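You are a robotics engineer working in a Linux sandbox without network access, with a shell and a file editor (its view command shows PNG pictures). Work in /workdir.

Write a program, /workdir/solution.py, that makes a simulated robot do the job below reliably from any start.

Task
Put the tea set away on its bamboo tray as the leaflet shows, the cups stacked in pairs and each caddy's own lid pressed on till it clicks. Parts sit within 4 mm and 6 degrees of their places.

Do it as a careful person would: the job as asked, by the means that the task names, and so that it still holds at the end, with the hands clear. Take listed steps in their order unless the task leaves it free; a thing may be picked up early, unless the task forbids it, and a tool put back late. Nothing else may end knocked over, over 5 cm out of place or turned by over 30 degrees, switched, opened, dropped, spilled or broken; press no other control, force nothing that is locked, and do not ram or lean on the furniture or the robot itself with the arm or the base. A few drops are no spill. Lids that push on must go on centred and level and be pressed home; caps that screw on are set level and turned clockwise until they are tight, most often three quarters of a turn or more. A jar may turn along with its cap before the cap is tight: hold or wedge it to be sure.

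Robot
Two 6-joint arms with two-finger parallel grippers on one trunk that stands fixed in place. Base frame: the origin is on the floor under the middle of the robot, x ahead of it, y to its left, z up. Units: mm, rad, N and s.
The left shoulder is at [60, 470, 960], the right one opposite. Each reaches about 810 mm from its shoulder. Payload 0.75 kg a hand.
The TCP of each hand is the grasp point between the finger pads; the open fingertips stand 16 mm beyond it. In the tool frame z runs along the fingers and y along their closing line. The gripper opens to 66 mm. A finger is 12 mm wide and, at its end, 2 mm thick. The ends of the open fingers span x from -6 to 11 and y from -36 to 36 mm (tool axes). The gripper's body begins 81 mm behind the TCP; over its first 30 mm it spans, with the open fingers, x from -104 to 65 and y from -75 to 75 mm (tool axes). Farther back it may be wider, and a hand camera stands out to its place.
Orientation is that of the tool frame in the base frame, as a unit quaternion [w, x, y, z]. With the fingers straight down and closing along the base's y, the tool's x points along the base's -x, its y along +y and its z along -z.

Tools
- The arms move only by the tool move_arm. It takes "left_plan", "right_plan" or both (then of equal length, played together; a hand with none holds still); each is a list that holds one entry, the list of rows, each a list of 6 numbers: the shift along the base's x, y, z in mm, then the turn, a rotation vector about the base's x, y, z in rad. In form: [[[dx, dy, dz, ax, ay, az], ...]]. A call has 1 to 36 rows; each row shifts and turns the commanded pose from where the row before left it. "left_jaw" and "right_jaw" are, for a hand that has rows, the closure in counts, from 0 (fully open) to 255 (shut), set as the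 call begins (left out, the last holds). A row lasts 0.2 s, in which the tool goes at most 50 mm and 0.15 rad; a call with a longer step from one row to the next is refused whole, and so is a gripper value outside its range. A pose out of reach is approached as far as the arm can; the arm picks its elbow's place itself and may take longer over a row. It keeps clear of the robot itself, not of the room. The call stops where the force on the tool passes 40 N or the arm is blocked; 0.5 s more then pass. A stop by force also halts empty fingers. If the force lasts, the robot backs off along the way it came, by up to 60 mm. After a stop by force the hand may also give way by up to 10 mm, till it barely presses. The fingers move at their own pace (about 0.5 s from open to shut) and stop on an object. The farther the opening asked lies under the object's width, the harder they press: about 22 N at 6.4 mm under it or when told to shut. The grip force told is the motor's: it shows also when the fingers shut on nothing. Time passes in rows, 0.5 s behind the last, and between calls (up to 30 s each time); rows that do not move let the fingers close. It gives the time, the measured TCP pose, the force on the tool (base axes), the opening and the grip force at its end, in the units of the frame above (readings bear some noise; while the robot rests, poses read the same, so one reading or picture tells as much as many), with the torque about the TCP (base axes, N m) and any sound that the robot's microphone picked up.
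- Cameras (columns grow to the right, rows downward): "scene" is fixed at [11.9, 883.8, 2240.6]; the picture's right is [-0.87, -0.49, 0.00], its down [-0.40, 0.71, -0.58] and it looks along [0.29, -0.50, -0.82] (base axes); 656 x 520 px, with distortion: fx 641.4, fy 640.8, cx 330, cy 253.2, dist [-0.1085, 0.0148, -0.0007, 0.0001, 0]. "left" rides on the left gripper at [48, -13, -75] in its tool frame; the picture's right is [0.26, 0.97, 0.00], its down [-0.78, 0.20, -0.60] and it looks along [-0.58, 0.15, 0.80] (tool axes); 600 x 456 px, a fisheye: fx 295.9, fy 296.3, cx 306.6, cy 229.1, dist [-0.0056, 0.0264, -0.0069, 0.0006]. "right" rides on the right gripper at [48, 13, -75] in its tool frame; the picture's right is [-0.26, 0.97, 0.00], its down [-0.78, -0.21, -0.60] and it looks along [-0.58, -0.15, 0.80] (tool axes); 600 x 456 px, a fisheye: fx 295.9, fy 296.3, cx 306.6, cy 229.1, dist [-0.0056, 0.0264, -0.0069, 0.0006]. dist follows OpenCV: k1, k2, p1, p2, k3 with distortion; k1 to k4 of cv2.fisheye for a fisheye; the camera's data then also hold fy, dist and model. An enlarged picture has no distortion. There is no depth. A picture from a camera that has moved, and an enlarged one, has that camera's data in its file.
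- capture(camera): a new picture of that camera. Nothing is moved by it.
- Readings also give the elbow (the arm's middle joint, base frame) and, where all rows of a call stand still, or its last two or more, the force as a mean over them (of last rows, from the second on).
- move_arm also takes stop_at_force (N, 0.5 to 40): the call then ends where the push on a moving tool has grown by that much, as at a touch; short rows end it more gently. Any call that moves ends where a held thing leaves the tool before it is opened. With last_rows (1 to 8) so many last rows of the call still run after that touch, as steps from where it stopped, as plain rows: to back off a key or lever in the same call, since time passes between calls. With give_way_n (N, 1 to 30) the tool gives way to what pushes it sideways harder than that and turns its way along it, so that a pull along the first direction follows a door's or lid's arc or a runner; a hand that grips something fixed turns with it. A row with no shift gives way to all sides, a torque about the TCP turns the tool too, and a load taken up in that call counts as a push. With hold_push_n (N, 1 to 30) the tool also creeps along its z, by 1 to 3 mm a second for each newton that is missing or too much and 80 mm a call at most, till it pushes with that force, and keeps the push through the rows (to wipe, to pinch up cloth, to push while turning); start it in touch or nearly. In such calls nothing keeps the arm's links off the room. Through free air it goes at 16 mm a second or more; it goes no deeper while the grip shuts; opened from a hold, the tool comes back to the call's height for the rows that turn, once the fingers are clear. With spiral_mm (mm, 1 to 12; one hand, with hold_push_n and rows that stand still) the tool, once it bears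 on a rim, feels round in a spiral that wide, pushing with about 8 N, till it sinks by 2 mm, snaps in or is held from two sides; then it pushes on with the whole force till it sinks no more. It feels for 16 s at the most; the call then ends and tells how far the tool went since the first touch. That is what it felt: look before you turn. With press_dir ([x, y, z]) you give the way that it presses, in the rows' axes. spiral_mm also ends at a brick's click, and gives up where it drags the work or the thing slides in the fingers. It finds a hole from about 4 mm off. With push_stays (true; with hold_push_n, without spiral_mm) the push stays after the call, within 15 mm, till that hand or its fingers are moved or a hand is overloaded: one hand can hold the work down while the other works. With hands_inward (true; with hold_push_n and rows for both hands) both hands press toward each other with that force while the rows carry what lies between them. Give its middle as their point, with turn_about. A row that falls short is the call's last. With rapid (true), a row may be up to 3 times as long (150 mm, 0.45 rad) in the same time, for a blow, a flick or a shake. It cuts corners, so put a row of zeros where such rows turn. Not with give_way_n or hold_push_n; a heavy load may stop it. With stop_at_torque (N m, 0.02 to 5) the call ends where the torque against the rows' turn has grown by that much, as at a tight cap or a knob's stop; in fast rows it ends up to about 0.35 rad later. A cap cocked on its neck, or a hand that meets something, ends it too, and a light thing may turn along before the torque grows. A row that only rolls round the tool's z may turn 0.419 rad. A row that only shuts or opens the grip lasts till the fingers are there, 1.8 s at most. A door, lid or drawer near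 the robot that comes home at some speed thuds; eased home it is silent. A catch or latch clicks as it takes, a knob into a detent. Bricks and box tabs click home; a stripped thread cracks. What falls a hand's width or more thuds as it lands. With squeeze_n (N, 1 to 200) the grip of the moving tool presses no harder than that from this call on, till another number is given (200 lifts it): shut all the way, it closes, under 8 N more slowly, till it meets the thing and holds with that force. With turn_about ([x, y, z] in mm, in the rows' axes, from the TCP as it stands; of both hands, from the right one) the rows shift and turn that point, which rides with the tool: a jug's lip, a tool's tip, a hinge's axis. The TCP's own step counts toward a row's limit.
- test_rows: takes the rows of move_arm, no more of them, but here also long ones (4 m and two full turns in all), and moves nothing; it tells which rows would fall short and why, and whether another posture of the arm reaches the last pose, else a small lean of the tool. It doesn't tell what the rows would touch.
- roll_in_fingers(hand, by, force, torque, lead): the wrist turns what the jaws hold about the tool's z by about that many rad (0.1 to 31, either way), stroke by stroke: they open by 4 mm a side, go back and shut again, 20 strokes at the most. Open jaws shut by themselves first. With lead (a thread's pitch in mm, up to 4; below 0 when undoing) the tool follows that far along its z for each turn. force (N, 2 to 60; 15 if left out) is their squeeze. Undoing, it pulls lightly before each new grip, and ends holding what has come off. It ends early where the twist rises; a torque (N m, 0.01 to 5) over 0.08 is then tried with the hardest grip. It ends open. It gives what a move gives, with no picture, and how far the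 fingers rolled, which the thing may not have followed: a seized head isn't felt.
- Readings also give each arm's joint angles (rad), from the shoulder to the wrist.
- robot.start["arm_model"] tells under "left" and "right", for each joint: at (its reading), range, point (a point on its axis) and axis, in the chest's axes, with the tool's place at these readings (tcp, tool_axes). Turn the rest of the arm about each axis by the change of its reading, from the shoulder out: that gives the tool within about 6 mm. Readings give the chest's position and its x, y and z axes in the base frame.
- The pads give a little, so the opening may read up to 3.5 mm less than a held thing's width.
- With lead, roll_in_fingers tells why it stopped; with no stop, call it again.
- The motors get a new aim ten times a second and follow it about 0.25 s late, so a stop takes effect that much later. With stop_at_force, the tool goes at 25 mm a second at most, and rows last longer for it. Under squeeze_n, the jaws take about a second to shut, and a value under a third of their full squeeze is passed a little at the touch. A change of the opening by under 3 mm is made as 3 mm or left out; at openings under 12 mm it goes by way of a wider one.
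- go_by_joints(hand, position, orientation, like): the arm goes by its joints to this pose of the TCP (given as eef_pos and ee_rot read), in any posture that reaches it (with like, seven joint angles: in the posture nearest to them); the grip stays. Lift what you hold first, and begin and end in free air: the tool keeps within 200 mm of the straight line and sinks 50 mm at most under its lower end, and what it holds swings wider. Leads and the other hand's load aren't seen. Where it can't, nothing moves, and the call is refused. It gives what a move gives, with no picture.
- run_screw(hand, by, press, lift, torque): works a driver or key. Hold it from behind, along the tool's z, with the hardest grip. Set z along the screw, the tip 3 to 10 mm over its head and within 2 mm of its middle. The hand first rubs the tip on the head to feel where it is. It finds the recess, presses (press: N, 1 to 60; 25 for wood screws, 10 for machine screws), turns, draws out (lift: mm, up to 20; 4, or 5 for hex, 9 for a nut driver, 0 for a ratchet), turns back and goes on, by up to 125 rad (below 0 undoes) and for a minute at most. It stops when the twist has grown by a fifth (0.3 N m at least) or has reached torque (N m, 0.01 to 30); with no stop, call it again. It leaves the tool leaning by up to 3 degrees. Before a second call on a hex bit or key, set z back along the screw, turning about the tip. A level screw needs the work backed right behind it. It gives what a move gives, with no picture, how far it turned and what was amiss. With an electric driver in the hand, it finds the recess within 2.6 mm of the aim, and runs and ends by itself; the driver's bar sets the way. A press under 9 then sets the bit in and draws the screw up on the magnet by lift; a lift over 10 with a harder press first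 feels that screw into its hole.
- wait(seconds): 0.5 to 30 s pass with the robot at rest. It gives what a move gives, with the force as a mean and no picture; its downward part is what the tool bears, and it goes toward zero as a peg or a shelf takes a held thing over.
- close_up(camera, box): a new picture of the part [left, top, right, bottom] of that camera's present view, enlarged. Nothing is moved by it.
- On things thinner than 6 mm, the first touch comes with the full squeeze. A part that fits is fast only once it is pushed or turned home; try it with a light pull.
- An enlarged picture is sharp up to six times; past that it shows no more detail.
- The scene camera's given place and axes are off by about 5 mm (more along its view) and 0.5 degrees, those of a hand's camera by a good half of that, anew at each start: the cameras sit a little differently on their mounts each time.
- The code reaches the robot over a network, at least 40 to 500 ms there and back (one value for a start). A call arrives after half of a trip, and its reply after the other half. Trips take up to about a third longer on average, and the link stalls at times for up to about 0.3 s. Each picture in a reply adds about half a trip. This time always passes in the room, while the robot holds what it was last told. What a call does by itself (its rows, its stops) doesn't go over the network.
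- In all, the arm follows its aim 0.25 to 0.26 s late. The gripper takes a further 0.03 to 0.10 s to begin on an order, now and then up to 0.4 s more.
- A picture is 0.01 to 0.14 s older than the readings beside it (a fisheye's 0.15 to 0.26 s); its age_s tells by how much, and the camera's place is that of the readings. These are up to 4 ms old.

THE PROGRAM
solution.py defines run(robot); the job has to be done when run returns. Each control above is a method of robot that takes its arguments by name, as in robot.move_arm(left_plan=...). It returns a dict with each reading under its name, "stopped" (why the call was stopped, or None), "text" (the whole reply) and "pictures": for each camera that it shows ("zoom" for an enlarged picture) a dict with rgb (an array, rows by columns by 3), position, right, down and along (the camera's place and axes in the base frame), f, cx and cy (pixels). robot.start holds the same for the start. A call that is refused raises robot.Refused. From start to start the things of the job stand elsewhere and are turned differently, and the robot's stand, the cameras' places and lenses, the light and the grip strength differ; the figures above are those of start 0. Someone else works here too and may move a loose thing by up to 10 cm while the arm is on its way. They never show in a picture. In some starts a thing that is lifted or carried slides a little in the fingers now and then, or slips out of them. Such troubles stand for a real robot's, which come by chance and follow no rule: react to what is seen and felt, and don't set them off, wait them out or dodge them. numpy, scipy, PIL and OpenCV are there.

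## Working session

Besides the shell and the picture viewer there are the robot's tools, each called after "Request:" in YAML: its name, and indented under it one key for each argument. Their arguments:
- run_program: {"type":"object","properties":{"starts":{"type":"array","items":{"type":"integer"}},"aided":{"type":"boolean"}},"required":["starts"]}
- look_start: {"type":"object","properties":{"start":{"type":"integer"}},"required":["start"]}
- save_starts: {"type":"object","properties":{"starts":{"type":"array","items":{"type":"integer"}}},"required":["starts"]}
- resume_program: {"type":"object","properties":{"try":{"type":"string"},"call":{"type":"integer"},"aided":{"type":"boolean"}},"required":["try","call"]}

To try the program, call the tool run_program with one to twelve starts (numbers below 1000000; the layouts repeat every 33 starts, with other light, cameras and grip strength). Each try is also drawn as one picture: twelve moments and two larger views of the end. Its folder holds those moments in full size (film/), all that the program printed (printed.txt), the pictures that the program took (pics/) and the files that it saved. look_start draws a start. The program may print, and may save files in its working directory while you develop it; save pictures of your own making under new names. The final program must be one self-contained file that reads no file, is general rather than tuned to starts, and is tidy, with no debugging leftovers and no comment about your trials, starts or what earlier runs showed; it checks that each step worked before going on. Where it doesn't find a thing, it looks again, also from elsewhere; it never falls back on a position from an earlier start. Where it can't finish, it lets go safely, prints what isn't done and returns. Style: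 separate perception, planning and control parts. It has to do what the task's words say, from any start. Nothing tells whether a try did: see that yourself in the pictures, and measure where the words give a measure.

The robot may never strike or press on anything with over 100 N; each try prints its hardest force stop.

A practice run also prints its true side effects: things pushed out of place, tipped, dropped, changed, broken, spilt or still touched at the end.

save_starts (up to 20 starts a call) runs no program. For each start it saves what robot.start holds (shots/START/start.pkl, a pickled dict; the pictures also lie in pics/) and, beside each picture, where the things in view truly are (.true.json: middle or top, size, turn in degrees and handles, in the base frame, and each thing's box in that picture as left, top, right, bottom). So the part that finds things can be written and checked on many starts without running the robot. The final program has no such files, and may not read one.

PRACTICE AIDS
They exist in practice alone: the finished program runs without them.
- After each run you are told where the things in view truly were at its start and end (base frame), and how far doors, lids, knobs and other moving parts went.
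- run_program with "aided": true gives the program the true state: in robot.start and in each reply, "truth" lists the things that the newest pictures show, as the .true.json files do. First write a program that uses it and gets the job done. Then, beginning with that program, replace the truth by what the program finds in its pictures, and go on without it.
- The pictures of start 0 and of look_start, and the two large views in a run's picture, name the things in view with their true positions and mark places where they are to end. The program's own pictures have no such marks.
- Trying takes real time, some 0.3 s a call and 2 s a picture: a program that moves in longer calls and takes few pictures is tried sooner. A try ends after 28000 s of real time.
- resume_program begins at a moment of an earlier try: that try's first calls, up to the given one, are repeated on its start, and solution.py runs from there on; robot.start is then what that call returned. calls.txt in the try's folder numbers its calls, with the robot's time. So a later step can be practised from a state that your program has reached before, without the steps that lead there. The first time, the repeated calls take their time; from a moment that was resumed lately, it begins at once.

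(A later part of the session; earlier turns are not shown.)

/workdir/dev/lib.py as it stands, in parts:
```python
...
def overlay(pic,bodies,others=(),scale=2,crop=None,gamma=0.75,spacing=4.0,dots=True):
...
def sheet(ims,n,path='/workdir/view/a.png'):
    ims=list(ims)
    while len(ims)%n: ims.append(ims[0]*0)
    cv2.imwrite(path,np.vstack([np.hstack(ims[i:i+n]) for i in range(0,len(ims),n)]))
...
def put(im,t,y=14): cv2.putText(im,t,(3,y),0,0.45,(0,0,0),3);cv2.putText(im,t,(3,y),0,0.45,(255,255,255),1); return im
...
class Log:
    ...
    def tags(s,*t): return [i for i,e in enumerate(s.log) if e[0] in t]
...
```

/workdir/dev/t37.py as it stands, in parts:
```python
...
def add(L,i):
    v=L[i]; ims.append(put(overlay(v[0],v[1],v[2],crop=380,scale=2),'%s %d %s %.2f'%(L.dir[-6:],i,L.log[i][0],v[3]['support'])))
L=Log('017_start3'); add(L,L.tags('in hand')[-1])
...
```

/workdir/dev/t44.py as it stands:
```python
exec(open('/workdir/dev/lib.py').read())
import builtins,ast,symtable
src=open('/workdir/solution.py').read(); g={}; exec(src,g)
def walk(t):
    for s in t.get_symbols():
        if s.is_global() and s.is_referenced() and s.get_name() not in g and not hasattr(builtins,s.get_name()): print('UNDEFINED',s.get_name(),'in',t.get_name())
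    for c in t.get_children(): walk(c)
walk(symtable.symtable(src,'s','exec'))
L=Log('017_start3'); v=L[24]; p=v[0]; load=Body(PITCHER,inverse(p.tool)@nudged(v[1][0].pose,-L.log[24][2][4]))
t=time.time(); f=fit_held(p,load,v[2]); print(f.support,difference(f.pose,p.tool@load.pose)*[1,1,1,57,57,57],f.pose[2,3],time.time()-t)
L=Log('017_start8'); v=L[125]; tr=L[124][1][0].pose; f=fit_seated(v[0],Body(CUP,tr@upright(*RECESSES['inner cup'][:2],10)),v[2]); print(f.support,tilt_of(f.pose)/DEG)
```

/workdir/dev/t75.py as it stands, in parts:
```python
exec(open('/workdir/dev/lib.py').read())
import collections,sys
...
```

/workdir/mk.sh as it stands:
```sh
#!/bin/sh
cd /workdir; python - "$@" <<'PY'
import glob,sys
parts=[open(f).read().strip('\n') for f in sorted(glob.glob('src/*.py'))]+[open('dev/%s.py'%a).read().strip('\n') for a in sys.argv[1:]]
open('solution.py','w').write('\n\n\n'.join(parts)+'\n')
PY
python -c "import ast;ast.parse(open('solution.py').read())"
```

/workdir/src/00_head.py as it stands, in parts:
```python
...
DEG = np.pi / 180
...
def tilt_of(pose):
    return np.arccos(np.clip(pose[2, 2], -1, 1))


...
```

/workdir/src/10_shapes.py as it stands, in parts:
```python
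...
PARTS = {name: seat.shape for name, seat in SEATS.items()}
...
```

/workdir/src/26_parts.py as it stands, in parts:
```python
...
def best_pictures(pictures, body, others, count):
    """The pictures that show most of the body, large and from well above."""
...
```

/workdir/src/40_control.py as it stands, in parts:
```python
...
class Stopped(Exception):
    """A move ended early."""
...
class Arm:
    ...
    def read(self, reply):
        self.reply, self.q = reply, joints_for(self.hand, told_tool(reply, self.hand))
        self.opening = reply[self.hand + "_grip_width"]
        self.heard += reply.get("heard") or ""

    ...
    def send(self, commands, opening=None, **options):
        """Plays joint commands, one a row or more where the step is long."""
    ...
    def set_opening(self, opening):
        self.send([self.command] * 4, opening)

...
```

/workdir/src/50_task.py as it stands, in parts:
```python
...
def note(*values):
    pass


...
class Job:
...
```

```bash
cd /workdir && cat > dev/x10.py <<'E'
# practice only: lets some parts fall during a carry, to try the recovery
_travel, _init = Job.travel, Job.__init__
DROPS = {}
def init(self, robot):
    _init(self, robot)
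    r = np.random.default_rng(int(abs(robot.start["left_eef_pos"][0]) * 10) + SEED)
    for name in r.choice(list(PARTS), 4, replace=False): DROPS[str(name)] = int(r.integers(3, 13))
    print(DROPS)
def travel(self, arm, end, **options):
    if arm.load and arm.load.name in DROPS:
        k = DROPS.pop(arm.load.name)
        def cut(commands, opening=None, **o):
            del arm.send
            n = min(k, len(commands) - 3)
            arm.send(commands[:n])
            note("dev drop", arm.load.name, (arm.tool @ arm.load.pose)[:3, 3].round(), tilt_of(arm.tool @ arm.load.pose) / DEG)
            arm.send(commands[n:n + 3], opening=min(66, arm.opening + 12))
            arm.set_opening(0)
            raise Stopped("dev drop " + arm.load.name)
        arm.send = cut
    _travel(self, arm, end, **options)
Job.travel, Job.__init__ = travel, init
SEED = 0
E
./mk.sh h x10 && python dev/t44.py 2>&1 | grep -v "in top" | head -3
```

```text
0.5372235495819614 [  0.32  -0.1  -24.77   0.81   0.79   2.  ] 744.3977614427168 0.8291258811950684
0.774590118819244 10.178647399127877
```

Request:
run_program:
  starts: [100,101,102,103,104,105]
  aided: true

```text
start 100: the program ran to its end; ended at 2509 s after 1028 calls; force stops 0; side effects: none; picture: runs/024_start100/film.png
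truly, at the start (base frame, mm): bamboo tea tray middle [493.0, -55.0, 753.0], turned -90.0 degrees; small clay pot middle [564.0, 199.0, 765.0], turned -28.0 degrees; steel infuser middle [433.0, 174.0, 759.0], turned -12.0 degrees; clay pot lid middle [546.0, 293.0, 753.0], turned 9.0 degrees; small pitcher middle [337.0, 130.0, 771.0], turned -76.0 degrees; tasting cup middle [329.0, 260.0, 756.0], turned 90.0 degrees; tasting cup middle [359.0, -152.0, 756.0], turned -11.0 degrees; tasting cup middle [621.0, -76.0, 756.0], turned 154.0 degrees; tasting cup middle [323.0, 46.0, 756.0], turned 115.0 degrees; green caddy middle [329.0, -284.0, 771.0], turned 147.0 degrees; red caddy middle [542.0, -297.0, 771.0], turned -26.0 degrees; green caddy lid middle [444.0, -253.0, 748.0], turned 77.0 degrees; red caddy lid middle [665.0, -369.0, 748.0], turned -12.0 degrees; battery candle middle [388.0, 365.0, 775.0], turned -90.0 degrees
truly, at the end (base frame, mm): bamboo tea tray middle [493.0, -55.0, 753.0], turned -90.0 degrees; small clay pot middle [532.0, 0.0, 775.0], turned -90.0 degrees; steel infuser middle [533.0, -2.0, 789.0], turned 63.0 degrees; clay pot lid middle [534.0, -2.0, 816.0], turned -62.0 degrees; small pitcher middle [531.0, -121.0, 781.0], turned -89.0 degrees; tasting cup middle [450.0, 36.0, 790.0], turned 55.0 degrees; tasting cup middle [450.0, -27.0, 766.0], turned -14.0 degrees; tasting cup middle [450.0, -26.0, 790.0], turned -146.0 degrees; tasting cup middle [450.0, 36.0, 766.0], turned 121.0 degrees; green caddy middle [449.0, -88.0, 781.0], turned 177.0 degrees; red caddy middle [449.0, -149.0, 781.0], turned 1.0 degrees; green caddy lid middle [449.0, -88.0, 808.0], turned 29.0 degrees; red caddy lid middle [449.0, -149.0, 808.0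], turned 58.0 degrees; battery candle middle [388.0, 365.0, 775.0], turned -90.0 degrees; candle cup middle [373.0, 435.0, 757.0], turned -90.0 degrees; drip pan middle [388.0, 520.0, 746.0], turned -90.0 degrees
{'outer cup': 5, 'infuser': 9, 'red lid': 9, 'green lid': 7}
Taking stock again: dev drop infuser
Taking stock again: the infuser is not where it was
Taking stock again: the infuser is not where it was
Taking stock again: the infuser is not where it was
Taking stock again: the infuser is not where it was
Taking stock again: dev drop outer cup
Taking stock again: the inner cup is not where it was
Taking stock again: dev drop green lid
Taking stock again: dev drop red lid
The tea set is put away.
calls 1028 pics 372 cpu 474 MB 372

start 101: the program ran to its end; ended at 3612 s after 1158 calls; force stops 0; side effects: none; picture: runs/024_start101/film.png
truly, at the start (base frame, mm): bamboo tea tray middle [500.0, 46.0, 753.0], turned 1.0 degrees; small clay pot middle [547.0, 292.0, 765.0], turned 130.0 degrees; steel infuser middle [440.0, 354.0, 759.0], turned -52.0 degrees; clay pot lid middle [401.0, 215.0, 753.0], turned 79.0 degrees; small pitcher middle [315.0, 258.0, 771.0], turned 68.0 degrees; tasting cup middle [303.0, 114.0, 756.0], turned 130.0 degrees; tasting cup middle [354.0, -145.0, 756.0], turned -79.0 degrees; tasting cup middle [492.0, -201.0, 756.0], turned 142.0 degrees; tasting cup middle [517.0, -278.0, 756.0], turned -74.0 degrees; green caddy middle [278.0, -191.0, 771.0], turned 94.0 degrees; red caddy middle [602.0, -267.0, 771.0], turned -3.0 degrees; green caddy lid middle [327.0, -278.0, 748.0], turned 107.0 degrees; red caddy lid middle [296.0, -12.0, 748.0], turned 164.0 degrees; battery candle middle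 [388.0, 415.0, 775.0], turned -90.0 degrees
truly, at the end (base frame, mm): bamboo tea tray middle [500.0, 46.0, 753.0], turned 1.0 degrees; small clay pot middle [443.0, 82.0, 775.0], turned 1.0 degrees; steel infuser middle [467.0, 208.0, 762.0], turned -74.0 degrees; clay pot lid middle [401.0, 215.0, 753.0], turned 79.0 degrees; small pitcher middle [564.0, 86.0, 781.0], turned 1.0 degrees; tasting cup middle [303.0, 114.0, 756.0], turned 130.0 degrees; tasting cup middle [354.0, -145.0, 756.0], turned -79.0 degrees; tasting cup middle [492.0, -201.0, 756.0], turned 142.0 degrees; tasting cup middle [517.0, -278.0, 756.0], turned -74.0 degrees; green caddy middle [278.0, -191.0, 771.0], turned 94.0 degrees; red caddy middle [602.0, -267.0, 771.0], turned -3.0 degrees; green caddy lid middle [327.0, -278.0, 748.0], turned 107.0 degrees; red caddy lid middle [296.0, -12.0, 748.0], turned 164.0 degrees; battery candle middle [388.0, 415.0, 775.0], turned -90.0 degrees; gourd finial middle [308.0, 525.0, 759.0], turned -90.0 degrees; candle cup middle [373.0, 485.0, 757.0], turned -90.0 degrees
{'pitcher': 5, 'outer cup': 5, 'infuser': 10, 'pot': 12}
Taking stock again: dev drop pot
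Taking stock again: dev drop pitcher
Taking stock again: dev drop infuser
Taking stock again: the infuser is not where it was
Taking stock again: the infuser is not where it was
Taking stock again: the infuser is not where it was
Taking stock again: the infuser is not where it was
Taking stock again: the infuser is not where it was
Taking stock again: the infuser is not where it was
Taking stock again: the infuser is not where it was
Giving up: the infuser was not found
Not done: infuser, pot lid, outer cup, inner cup, outer top cup, inner top cup, green caddy, red caddy, green lid, red lid
calls 1158 pics 512 cpu 1291 MB 525

start 102: the program ran to its end; ended at 579 s after 195 calls; force stops 0; side effects: none; picture: runs/024_start102/film.png
truly, at the start (base frame, mm): bamboo tea tray middle [536.0, 12.0, 753.0], turned -93.0 degrees; small clay pot middle [478.0, 221.0, 765.0], turned 68.0 degrees; steel infuser middle [335.0, 191.0, 759.0], turned -116.0 degrees; clay pot lid middle [581.0, 268.0, 753.0], turned 86.0 degrees; small pitcher middle [283.0, 306.0, 771.0], turned 79.0 degrees; tasting cup middle [364.0, 302.0, 756.0], turned -53.0 degrees; tasting cup middle [315.0, 82.0, 756.0], turned 103.0 degrees; tasting cup middle [376.0, -78.0, 756.0], turned -12.0 degrees; tasting cup middle [428.0, -304.0, 756.0], turned -117.0 degrees; green caddy middle [538.0, -311.0, 771.0], turned 5.0 degrees; red caddy middle [644.0, -197.0, 771.0], turned 103.0 degrees; green caddy lid middle [272.0, -236.0, 748.0], turned 75.0 degrees; red caddy lid middle [494.0, -212.0, 748.0], turned -36.0 degrees; battery candle middle [388.0, 415.0, 775.0], turned -90.0 degrees
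truly, at the end (base frame, mm): bamboo tea tray middle [536.0, 12.0, 753.0], turned -93.0 degrees; small clay pot middle [490.0, 245.0, 769.0], turned -1.0 degrees; steel infuser middle [335.0, 191.0, 759.0], turned -116.0 degrees; clay pot lid middle [581.0, 268.0, 753.0], turned 86.0 degrees; small pitcher middle [283.0, 306.0, 771.0], turned 79.0 degrees; tasting cup middle [364.0, 302.0, 756.0], turned -53.0 degrees; tasting cup middle [315.0, 82.0, 756.0], turned 103.0 degrees; tasting cup middle [376.0, -78.0, 756.0], turned -12.0 degrees; tasting cup middle [428.0, -304.0, 756.0], turned -117.0 degrees; green caddy middle [538.0, -311.0, 771.0], turned 5.0 degrees; red caddy middle [644.0, -197.0, 771.0], turned 103.0 degrees; green caddy lid middle [272.0, -236.0, 748.0], turned 75.0 degrees; red caddy lid middle [494.0, -212.0, 748.0], turned -36.0 degrees; battery candle middle [388.0, 415.0, 775.0], turned -90.0 degrees; gourd finial middle [308.0, 525.0, 759.0], turned -90.0 degrees; candle cup middle [373.0, 485.0, 757.0], turned -90.0 degrees
{'pitcher': 11, 'green caddy': 8, 'red caddy': 9, 'inner top cup': 8}
Taking stock again: stopped in row 6 (left hand): the held thing left the tool; the commanded pose is now the measured one
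Taking stock again: the pot is not where it was
Giving up: no hand can bring the pot to its place
Not done: pot, pitcher, infuser, pot lid, outer cup, inner cup, outer top cup, inner top cup, green caddy, red caddy, green lid, red lid
calls 195 pics 82 cpu 326 MB 331

start 103: the program ran to its end; ended at 1955 s after 914 calls; force stops 0; side effects: none; picture: runs/024_start103/film.png
truly, at the start (base frame, mm): bamboo tea tray middle [531.0, 19.0, 753.0], turned 81.0 degrees; small clay pot middle [657.0, 278.0, 765.0], turned -122.0 degrees; steel infuser middle [475.0, 203.0, 759.0], turned -14.0 degrees; clay pot lid middle [512.0, 284.0, 753.0], turned 117.0 degrees; small pitcher middle [376.0, 243.0, 771.0], turned -7.0 degrees; tasting cup middle [346.0, 93.0, 756.0], turned -178.0 degrees; tasting cup middle [343.0, 11.0, 756.0], turned 2.0 degrees; tasting cup middle [377.0, -71.0, 756.0], turned 101.0 degrees; tasting cup middle [351.0, -271.0, 756.0], turned 16.0 degrees; green caddy middle [308.0, -113.0, 771.0], turned 0.0 degrees; red caddy middle [576.0, -177.0, 771.0], turned 92.0 degrees; green caddy lid middle [562.0, -291.0, 748.0], turned -165.0 degrees; red caddy lid middle [427.0, -254.0, 748.0], turned 137.0 degrees; battery candle middle [388.0, 415.0, 775.0], turned -90.0 degrees
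truly, at the end (base frame, mm): bamboo tea tray middle [532.0, 18.0, 753.0], turned 81.0 degrees; small clay pot middle [486.0, -32.0, 775.0], turned 80.0 degrees; steel infuser middle [485.0, -32.0, 789.0], turned 14.0 degrees; clay pot lid middle [485.0, -33.0, 816.0], turned 133.0 degrees; small pitcher middle [505.0, 88.0, 781.0], turned 80.0 degrees; tasting cup middle [571.0, -15.0, 790.0], turned 144.0 degrees; tasting cup middle [562.0, -77.0, 790.0], turned 26.0 degrees; tasting cup middle [561.0, -77.0, 766.0], turned 122.0 degrees; tasting cup middle [571.0, -15.0, 766.0], turned 73.0 degrees; green caddy middle [580.0, 45.0, 781.0], turned 15.0 degrees; red caddy middle [589.0, 104.0, 781.0], turned 7.0 degrees; green caddy lid middle [580.0, 45.0, 808.0], turned 173.0 degrees; red caddy lid middle [589.0, 104.0, 808.0], turned -166.0 degrees; battery candle middle [388.0, 415.0, 775.0], turned -90.0 degrees; gourd finial middle [308.0, 525.0, 759.0], turned -90.0 degrees; candle cup middle [373.0, 485.0, 757.0], turned -90.0 degrees
{'outer cup': 9, 'red caddy': 8, 'pot': 11, 'inner cup': 6}
Taking stock again: dev drop pot
Taking stock again: dev drop outer cup
Taking stock again: dev drop inner cup
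Taking stock again: dev drop red caddy
Taking stock again: the red caddy is not where it was
The tea set is put away.
calls 914 pics 316 cpu 645 MB 386

start 104: the program ran to its end; ended at 1548 s after 746 calls; force stops 0; side effects: none; picture: runs/024_start104/film.png
truly, at the start (base frame, mm): bamboo tea tray middle [491.0, 43.0, 753.0], turned 179.0 degrees; small clay pot middle [529.0, 389.0, 765.0], turned -18.0 degrees; steel infuser middle [412.0, 395.0, 759.0], turned -177.0 degrees; clay pot lid middle [321.0, 262.0, 753.0], turned 146.0 degrees; small pitcher middle [536.0, 191.0, 771.0], turned -61.0 degrees; tasting cup middle [472.0, 286.0, 756.0], turned -128.0 degrees; tasting cup middle [318.0, 168.0, 756.0], turned -86.0 degrees; tasting cup middle [279.0, 35.0, 756.0], turned -180.0 degrees; tasting cup middle [286.0, -120.0, 756.0], turned -32.0 degrees; green caddy middle [444.0, -92.0, 771.0], turned 104.0 degrees; red caddy middle [599.0, -214.0, 771.0], turned 136.0 degrees; green caddy lid middle [346.0, -250.0, 748.0], turned -74.0 degrees; red caddy lid middle [494.0, -168.0, 748.0], turned -87.0 degrees; battery candle middle [388.0, 465.0, 775.0], turned -90.0 degrees; candle cup middle [373.0, 535.0, 757.0], turned -90.0 degrees
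truly, at the end (base frame, mm): bamboo tea tray middle [491.0, 42.0, 753.0], turned 179.0 degrees; small clay pot middle [548.0, 2.0, 775.0], turned 179.0 degrees; steel infuser middle [548.0, 2.0, 789.0], turned 98.0 degrees; clay pot lid middle [548.0, 2.0, 816.0], turned -152.0 degrees; small pitcher middle [426.0, 4.0, 781.0], turned 179.0 degrees; tasting cup middle [520.0, 85.0, 766.0], turned -149.0 degrees; tasting cup middle [584.0, 84.0, 790.0], turned -122.0 degrees; tasting cup middle [584.0, 84.0, 766.0], turned -119.0 degrees; tasting cup middle [519.0, 84.0, 790.0], turned -3.0 degrees; green caddy middle [460.0, 87.0, 781.0], turned 151.0 degrees; red caddy middle [400.0, 88.0, 781.0], turned -164.0 degrees; green caddy lid middle [460.0, 87.0, 808.0], turned -9.0 degrees; red caddy lid middle [400.0, 88.0, 808.0], turned -27.0 degrees; battery candle middle [388.0, 465.0, 775.0], turned -90.0 degrees; gourd finial middle [308.0, 575.0, 759.0], turned -90.0 degrees; candle cup middle [373.0, 535.0, 757.0], turned -90.0 degrees
{'pot lid': 11, 'red caddy': 11, 'inner cup': 7, 'pitcher': 3}
Taking stock again: dev drop pitcher
Taking stock again: dev drop pot lid
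Taking stock again: dev drop inner cup
Taking stock again: dev drop red caddy
The tea set is put away.
calls 746 pics 235 cpu 319 MB 345

start 105: the program ran to its end; ended at 1653 s after 770 calls; force stops 0; side effects: none; picture: runs/024_start105/film.png
truly, at the start (base frame, mm): bamboo tea tray middle [538.0, 23.0, 753.0], turned -90.0 degrees; small clay pot middle [548.0, 240.0, 765.0], turned -50.0 degrees; steel infuser middle [398.0, 96.0, 759.0], turned -157.0 degrees; clay pot lid middle [566.0, -164.0, 753.0], turned 84.0 degrees; small pitcher middle [425.0, 269.0, 771.0], turned -156.0 degrees; tasting cup middle [404.0, 173.0, 756.0], turned -168.0 degrees; tasting cup middle [367.0, -89.0, 756.0], turned -85.0 degrees; tasting cup middle [394.0, -267.0, 756.0], turned -173.0 degrees; tasting cup middle [316.0, -314.0, 756.0], turned 145.0 degrees; green caddy middle [478.0, -263.0, 771.0], turned 144.0 degrees; red caddy middle [669.0, -198.0, 771.0], turned 114.0 degrees; green caddy lid middle [430.0, -164.0, 748.0], turned -45.0 degrees; red caddy lid middle [420.0, -347.0, 748.0], turned 44.0 degrees; battery candle middle [438.0, 365.0, 775.0], turned -90.0 degrees
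truly, at the end (base frame, mm): bamboo tea tray middle [538.0, 23.0, 753.0], turned -90.0 degrees; small clay pot middle [577.0, 79.0, 775.0], turned -91.0 degrees; steel infuser middle [576.0, 76.0, 789.0], turned -121.0 degrees; clay pot lid middle [576.0, 76.0, 816.0], turned 106.0 degrees; small pitcher middle [574.0, -42.0, 781.0], turned -90.0 degrees; tasting cup middle [495.0, 113.0, 766.0], turned -163.0 degrees; tasting cup middle [495.0, 52.0, 766.0], turned -66.0 degrees; tasting cup middle [496.0, 52.0, 790.0], turned -107.0 degrees; tasting cup middle [496.0, 112.0, 790.0], turned -175.0 degrees; green caddy middle [493.0, -11.0, 781.0], turned -157.0 degrees; red caddy middle [493.0, -71.0, 781.0], turned 142.0 degrees; green caddy lid middle [493.0, -11.0, 808.0], turned -79.0 degrees; red caddy lid middle [493.0, -71.0, 808.0], turned 41.0 degrees; gourd finial middle [358.0, 475.0, 759.0], turned -90.0 degrees; battery candle middle [438.0, 365.0, 775.0], turned -90.0 degrees; candle cup middle [423.0, 435.0, 757.0], turned -90.0 degrees
{'green lid': 5, 'inner cup': 6, 'red lid': 5, 'pitcher': 8}
Taking stock again: the pot is not where it was
Taking stock again: dev drop pitcher
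Taking stock again: dev drop inner cup
Taking stock again: dev drop green lid
Taking stock again: dev drop red lid
The tea set is put away.
calls 770 pics 264 cpu 443 MB 353
```

```bash
cd /workdir; for s in 100 101 102 103 104 105; do echo "== $s"; grep "dev drop [a-z ]* \[\| stray\|mishap the\|aside\|stock \[" runs/024_start$s/notes.txt | cut -c1-150 | head -24; done
```

```text
== 100
47 #126 dev drop infuser [463. 144. 830.] 0.4
52 #179 stray [581. 120. 768.] [581. 125. 760.] [ 0.01  0.   -1.  ] 292.8 0.6
67 #203 mishap the infuser is not where it was
71 #255 stray [431. 171. 771.] [432. 172. 763.] [-0.86 -0.49  0.14] 235.6 0.6
75 #257 mishap the infuser is not where it was
79 #309 stray [431. 172. 772.] [432. 172. 763.] [-0.86 -0.49  0.14] 244.0 0.6
83 #311 mishap the infuser is not where it was
87 #363 stray [430. 169. 772.] [432. 172. 763.] [-0.86 -0.49  0.14] 245.4 0.6
91 #365 mishap the infuser is not where it was
95 #417 stray [ 451. -136.  791.] [ 451. -136.  791.] [0. 0. 1.] 0 0
96 #430 stray [434. 170. 769.] [432. 172. 763.] [-0.86 -0.49  0.14] 257.3 0.6
159 #520 dev drop outer cup [336.  47. 831.] 0.3
165 #575 stray [341.  47. 756.] [341.  47. 757.] [ 0. -0.  1.] 400.9 0.9
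190 #606 mishap the inner cup is not where it was
195 #658 stray [361. -93. 756.] [361. -92. 756.] [ 0. -0.  1.] 450.2 0.9
336 #829 dev drop green lid [ 450. -210.  846.] 0.3
346 #878 stray [ 451. -207.  748.] [ 451. -208.  748.] [-0.02 -0.06  1.  ] 186.2 0.7
386 #929 dev drop red lid [ 621. -308.  846.] 0.5
396 #980 stray [ 620. -308.  748.] [ 621. -308.  748.] [-0.02  0.06  1.  ] 263.6 0.8
== 101
7 #69 dev drop pot [517. 252. 832.] 0.3
10 #119 stray [520. 254. 765.] [520. 254. 765.] [-0.01 -0.02  1.  ] 447.2 0.8
11 #132 stray [577.   9. 783.] [577.   9. 783.] [0. 0. 1.] 0 0
12 #139 stray [506. 256. 800.] [506. 256. 800.] [0. 0. 1.] 0 0
13 #152 stray [520.   8. 779.] [520.   8. 779.] [0. 0. 1.] 0 0
14 #165 stray [443.  88. 775.] [443.  88. 775.] [0. 0. 1.] 0 0
15 #178 stray [534.   9. 781.] [525.   7. 749.] [-0.01 -0.   -1.  ] 23.8 0.3
16 #178 stock ['green caddy']
18 #221 stray [519. 254. 765.] [520. 254. 765.] [ 0.   -0.01  1.  ] 522.5 0.8
46 #258 dev drop pitcher [316. 263. 829.] 0.6
51 #315 stray [316. 263. 771.] [316. 263. 772.] [-0.   -0.01  1.  ] 321.0 0.8
79 #353 dev drop infuser [441. 209. 829.] 0.4
84 #403 stray [468. 213. 770.] [465. 214. 761.] [0.96 0.25 0.15] 143.4 0.5
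85 #416 stray [575.   6. 785.] [575.   6. 785.] [0. 0. 1.] 0 0
86 #429 stray [452. 187. 803.] [452. 187. 803.] [0. 0. 1.] 0 0
87 #442 stray [443.  89. 789.] [443.  89. 789.] [0. 0. 1.] 0 0
88 #455 stray [534.   9. 781.] [534.   9. 781.] [0. 0. 1.] 0 0
89 #455 stock ['green caddy']
93 #504 stray [469. 214. 770.] [465. 215. 763.] [0.96 0.25 0.15] 129.7 0.4
97 #506 mishap the infuser is not where it was
101 #557 stray [469. 213. 770.] [465. 215. 762.] [0.96 0.26 0.14] 176.9 0.5
105 #559 mishap the infuser is not where it was
109 #606 stray [469. 214. 770.] [465. 215. 762.] [0.96 0.26 0.15] 111.3 0.4
113 #608 mishap the infuser is not where it was
== 102
10 #123 stray [426. 215. 777.] [427. 218. 768.] [-0.96 -0.29  0.02] 275.1 0.5
26 #146 mishap the pot is not where it was
28 #192 stray [492. 244. 777.] [498. 246. 768.] [0.01 1.   0.03] 245.4 0.5
== 103
7 #70 dev drop pot [627. 307. 830.] 0.2
11 #119 stray [627. 307. 765.] [626. 307. 764.] [ 0.   -0.01  1.  ] 440.1 0.8
12 #125 stray [600. 279. 801.] [600. 279. 801.] [0. 0. 1.] 0 0
13 #138 stray [570.  99. 786.] [570.  99. 786.] [0. 0. 1.] 0 0
14 #145 stray [592. 312. 800.] [592. 312. 800.] [0. 0. 1.] 0 0
15 #158 stray [482. -28. 775.] [482. -28. 775.] [0. 0. 1.] 0 0
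16 #171 stray [577.  47. 781.] [569.  47. 749.] [ 0.   -0.03 -1.  ] 15.1 0.4
17 #171 stock ['green caddy']
19 #215 stray [626. 307. 765.] [627. 307. 764.] [ 0. -0.  1.] 521.5 0.8
123 #350 dev drop outer cup [407. -19. 862.] 0.4
129 #405 stray [408. -25. 756.] [408. -26. 756.] [ 0. -0.  1.] 431.6 0.9
157 #446 dev drop inner cup [ 355. -267.  844.] 0.1
164 #496 stray [ 354. -262.  756.] [ 354. -263.  756.] [0. 0. 1.] 368.4 0.9
264 #623 dev drop red caddy [ 520. -140.  831.] 0.3
272 #679 stray [ 443. -150.  771.] [ 441. -154.  762.] [-1.    0.07  0.  ] 523.1 0.9
298 #722 mishap the red caddy is not where it was
305 #774 stray [379. -42. 771.] [378. -42. 771.] [0. 0. 1.] 450.2 0.8
== 104
27 #95 dev drop pitcher [536. 193. 821.] 0.5
31 #144 stray [525. 194. 771.] [525. 193. 772.] [-0. -0.  1.] 302.1 0.9
81 #212 dev drop pot lid [352. 224. 830.] 0.7
86 #261 stray [325. 228. 753.] [325. 229. 752.] [ 0.   -0.01  1.  ] 206.6 0.7
141 #334 dev drop inner cup [475. 267. 830.] 0.3
148 #384 stray [478. 265. 756.] [478. 265. 757.] [-0.  0.  1.] 373.9 0.9
240 #518 dev drop red caddy [524. -97. 844.] 0.2
249 #573 stray [505. -69. 777.] [508. -65. 773.] [0.14 0.88 0.45] 430.0 0.8
== 105
3 #61 mishap the pot is not where it was
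5 #107 stray [614. 254. 765.] [616. 253. 764.] [-0. -0.  1.] 425.5 0.8
33 #141 dev drop pitcher [415. 212. 829.] 0.5
37 #190 stray [421. 292. 777.] [425. 294. 766.] [0.09 1.   0.01] 360.2 0.8
153 #343 dev drop inner cup [383. -70. 830.] 0.7
160 #398 stray [387. -80. 756.] [388. -80. 756.] [ 0.01 -0.    1.  ] 443.4 0.9
288 #565 dev drop green lid [ 429. -163.  844.] 0.4
298 #615 stray [ 438. -161.  748.] [ 438. -160.  748.] [0.01 0.02 1.  ] 201.8 0.7
338 #666 dev drop red lid [ 419. -346.  830.] 0.5
348 #715 stray [ 429. -348.  748.] [ 429. -349.  748.] [0.03 0.01 1.  ] 272.7 0.8
```

```bash
cd /workdir && sed -n 53,76p runs/024_start100/notes.txt | cut -c1-140; sed -n 97,116p runs/024_start100/notes.txt | cut -c1-140; echo; sed -n 11,32p runs/024_start102/notes.txt | cut -c1-140; cat > dev/t76.py <<'E'
exec(open('/workdir/dev/lib.py').read())
ims=[]
def st(L,i,n=3):
    v=L[i]; b=v[1][0]
    for p in best_pictures(v[0],b,v[2],n): ims.append(put(overlay(p,v[1],v[2],crop=300),'%s %d stray'%(L.dir[-3:],i)))
def lo(L,i):
    v=L[i]; ims.append(put(overlay(v[0],v[1],v[2],crop=300),'%s %d %s %.2f'%(L.dir[-3:],i,L.log[i][0],v[3]['support'])))
L=Log('024_start100'); st(L,71); lo(L,74)
L=Log('024_start101'); st(L,93); lo(L,96)
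L=Log('024_start102'); st(L,10); lo(L,L.tags('locate')[2])
sheet(ims,4)
E
python dev/t76.py
```

```text
52 #179 stray [581. 120. 768.] [581. 125. 760.] [ 0.01  0.   -1.  ] 292.8 0.6
53 #179 stock 
54 #179 plan infuser left lean -128 cost 14.6 goal [443. 182. 764.]
55 #181 locate sup 0.63 n 261 [0.5 -0.1 0.2 | -0.0 0.3 0.0] 0
56 #184 locate sup 0.48 n 353 [-0.1 0.7 0.4 | -0.1 0.1 0.1] 0
57 #187 grasp [-0.2 0.1 -0.1 | 0.2 -0.5 0.1]
58 #188 closed 45.2 33.1
59 #190 in hand sup 0.58 n 288 [1.9 -0.7 0.3 | 0.7 0.4 0.0]
60 #193 spot 0
61 #193 in hand sup 0.50 n 288 [0.1 -0.0 0.2 | 0.4 -0.6 -0.1]
62 #195 in hand sup 0.45 n 290 [0.0 -0.0 0.1 | -0.0 0.0 -0.1]
63 #196 lowered [1.4 -0.4 1.2 | -0.3 -0.4 0.1]
64 #201 locate sup 0.37 n 214 [3.4 0.5 -1.5 | -3.8 6.7 -0.1] 0
65 #201 plan infuser left lean 40 cost 4.7 goal [426. 172. 740.]
66 #203 locate sup 0.35 n 212 [1.2 -0.2 -2.0 | -0.4 0.7 -0.2] 0
67 #203 mishap the infuser is not where it was
68 #242 align [(np.float64(0.89), 624), (np.float64(0.82), 669), (np.float64(0.83), 551), (np.float64(0.86), 702), (np.float64(0.81), 615), 
69 #242 review pitcher True 0.8 [0.8 0.3 0.5 | 0.1 0.3 1.3] 0.4
70 #242 review pot True 0.9 [1.7 1.3 -1.7 | -0.4 -0.3 -0.7] 0.5
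71 #255 stray [431. 171. 771.] [432. 172. 763.] [-0.86 -0.49  0.14] 235.6 0.6
72 #255 stock 
73 #255 plan infuser left lean 40 cost 4.7 goal [432. 178. 740.]
74 #257 locate sup 0.34 n 214 [0.4 -0.5 0.0 | -0.3 0.5 -0.1] 0
75 #257 mishap the infuser is not where it was
96 #430 stray [434. 170. 769.] [432. 172. 763.] [-0.86 -0.49  0.14] 257.3 0.6
97 #430 stock 
98 #430 plan infuser left lean 40 cost 4.7 goal [432. 178. 740.]
99 #433 locate sup 0.37 n 215 [-0.1 -0.4 -0.2 | -0.5 1.0 0.0] 0
100 #436 locate sup 0.51 n 254 [0.4 -0.0 0.5 | 0.6 -0.9 0.1] 0
101 #439 grasp [-0.4 0.8 -1.2 | -0.6 0.3 -0.0]
102 #440 closed 45.2 33.1
103 #442 in hand sup 0.72 n 283 [1.1 -1.4 -0.2 | 0.2 -0.4 -0.2]
104 #445 spot 0
105 #445 in hand sup 0.71 n 283 [0.1 0.0 -0.1 | 0.0 -0.0 -0.0]
106 #447 in hand sup 0.73 n 284 [-0.1 -0.0 0.1 | -0.1 -0.1 0.0]
107 #448 lowered [1.6 -0.2 1.9 | 0.2 -0.2 -0.0]
108 #453 locate sup 0.62 n 160 [0.4 0.3 0.6 | 0.0 0.0 0.0] 0
109 #453 plan infuser left lean 30 cost 4.8 goal [541.  -1. 770.]
110 #455 locate sup 0.65 n 163 [-0.2 -0.0 0.2 | 0.0 0.0 0.0] 0
111 #459 locate sup 0.47 n 241 [0.3 -0.3 0.1 | 0.0 0.0 0.0] 0
112 #462 grasp [0.4 -0.2 0.8 | 0.2 0.3 -0.1]
113 #463 closed 45.2 32.8
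114 #465 in hand sup 0.62 n 246 [-0.4 1.4 1.0 | -0.1 -0.1 -0.0]
115 #467 in hand sup 0.76 n 242 [0.8 -0.5 -2.5 | -0.9 -1.5 0.0]

10 #123 stray [426. 215. 777.] [427. 218. 768.] [-0.96 -0.29  0.02] 275.1 0.5
11 #123 stock 
12 #123 plan pot left lean -82 cost 11.5 goal [468. 213. 769.]
13 #125 locate sup 0.45 n 281 [-0.8 -0.9 0.9 | -0.2 -1.3 -0.5] 0
14 #128 locate sup 0.48 n 292 [1.1 -0.4 -0.7 | -1.5 -0.4 -0.0] 0
15 #131 grasp [-1.0 0.5 -0.6 | 0.0 0.1 0.1]
16 #132 closed 56.8 33.2
17 #134 in hand sup 0.54 n 365 [0.6 1.8 0.6 | 3.0 1.4 -0.5]
18 #136 spot 0
19 #136 in hand sup 0.64 n 363 [0.1 -0.0 -0.1 | 0.1 0.1 0.1]
20 #138 in hand sup 0.53 n 366 [-0.2 0.2 1.2 | -0.7 -0.0 -0.2]
21 #139 lowered [1.3 -5.7 3.8 | -0.6 -0.7 -0.1]
22 #140 borne 2 [1.6 -5.7 3.5 | -0.5 -0.7 0.1]
23 #141 borne 4 [1.9 -5.7 2.9 | -0.5 -0.9 0.1]
24 #142 borne 6 [1.7 -4.6 0.5 | -0.3 -0.8 0.4]
25 #146 locate sup 0.03 n 249 [0.6 -2.3 0.1 | -0.3 -0.0 -0.4] 0
26 #146 mishap the pot is not where it was
27 #185 align [(np.float64(0.81), 575), (np.float64(0.94), 529), (np.float64(0.97), 486), (np.float64(0.91), 420), (np.float64(0.9), 707), (
28 #192 stray [492. 244. 777.] [498. 246. 768.] [0.01 1.   0.03] 245.4 0.5
29 #192 stock 
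30 #192 plan pot None lean 0 cost inf goal None
```

View /workdir/view/a.png

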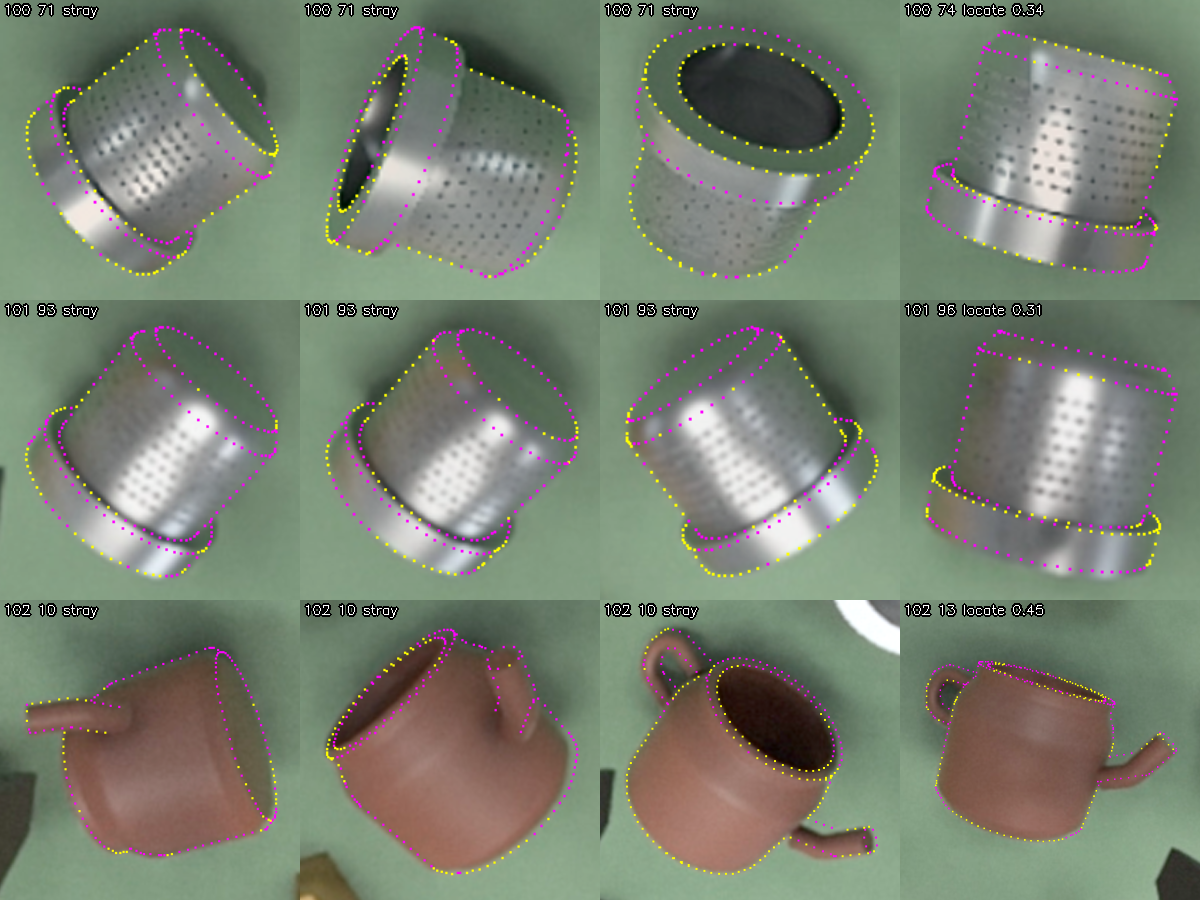

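```bash
cd /workdir && sed -n 122,152p src/10_shapes.py; python - <<'E'
import glob,pickle,numpy as np
for d in sorted(glob.glob('/workdir/runs/0[12]*_start*/log.pkl')):
    if d.split('/')[-2][:3]<'018': continue
    log=pickle.load(open(d,'rb'))['log']
    r=['%s %.2f'%(v[1][0][1],v[3]['support']) for t,c,v in log if t=='locate' and v[3]['support']<0.43]
    if r: print(d.split('/')[-2],r)
E
```

```text
    return solids


@dataclass(eq=False)
class Shape:
    """Solids with their poses; the origin is the middle of the underside."""
    solids: list
    radius: float
    height: float
    rim: tuple = ()         # the height and the radii of the circles by which it is found
    grip: tuple = ()        # how far down the fingers reach on it, its width there and their opening beforehand
    posts: list = None      # upright cylinders that hold all of it, each as x, radius and top
    reach: float = 0.0      # how far it extends from its axis with whatever stands out
    lip: float = 0.0        # how far the rim is drawn out along x
    directed: bool = False  # whether its turn about the axis shows
    glossy: bool = False    # whether its faces mirror their surroundings

    def __post_init__(self):
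        self.reach = self.reach or self.radius
        self.posts = [(0, self.radius, self.height)] if self.posts is None else self.posts

    def drawn_out(self, points):
        angle = np.arctan2(points[:, 1], points[:, 0])
        rise = np.clip((points[:, 2] - self.height + 12) / 12, 0, 1)
        bulge = self.lip * rise ** 2 * np.exp(-(angle / LIP_WIDTH) ** 2)
        return points + bulge[:, None] * np.c_[np.cos(angle), np.sin(angle), np.zeros_like(angle)]


def turned_shape(rows, extra=(), **more):
    solid = Turned(rows)
    return Shape([(solid, np.eye(4)), *extra], *solid.profile.max(0), **more)
018_start102 ['pitcher 0.04']
018_start103 ['infuser 0.42']
018_start108 ['infuser 0.04']
018_start111 ['pitcher 0.05']
019_start113 ['red lid 0.41']
019_start115 ['outer cup 0.13']
019_start117 ['pitcher 0.00']
021_start122 ['infuser 0.40']
021_start123 ['pot 0.00']
021_start130 ['pot lid 0.00']
023_start137 ['inner cup 0.05']
023_start142 ['outer top cup 0.05']
023_start164 ['green lid 0.38']
024_start100 ['infuser 0.37', 'infuser 0.35', 'infuser 0.34', 'infuser 0.34', 'infuser 0.35', 'infuser 0.37', 'inner cup 0.04']
024_start101 ['infuser 0.31', 'infuser 0.31', 'infuser 0.28', 'infuser 0.29', 'infuser 0.27', 'infuser 0.29', 'infuser 0.29']
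024_start102 ['pot 0.03']
024_start103 ['red caddy 0.00', 'green lid 0.41']
024_start105 ['pot 0.03']
```

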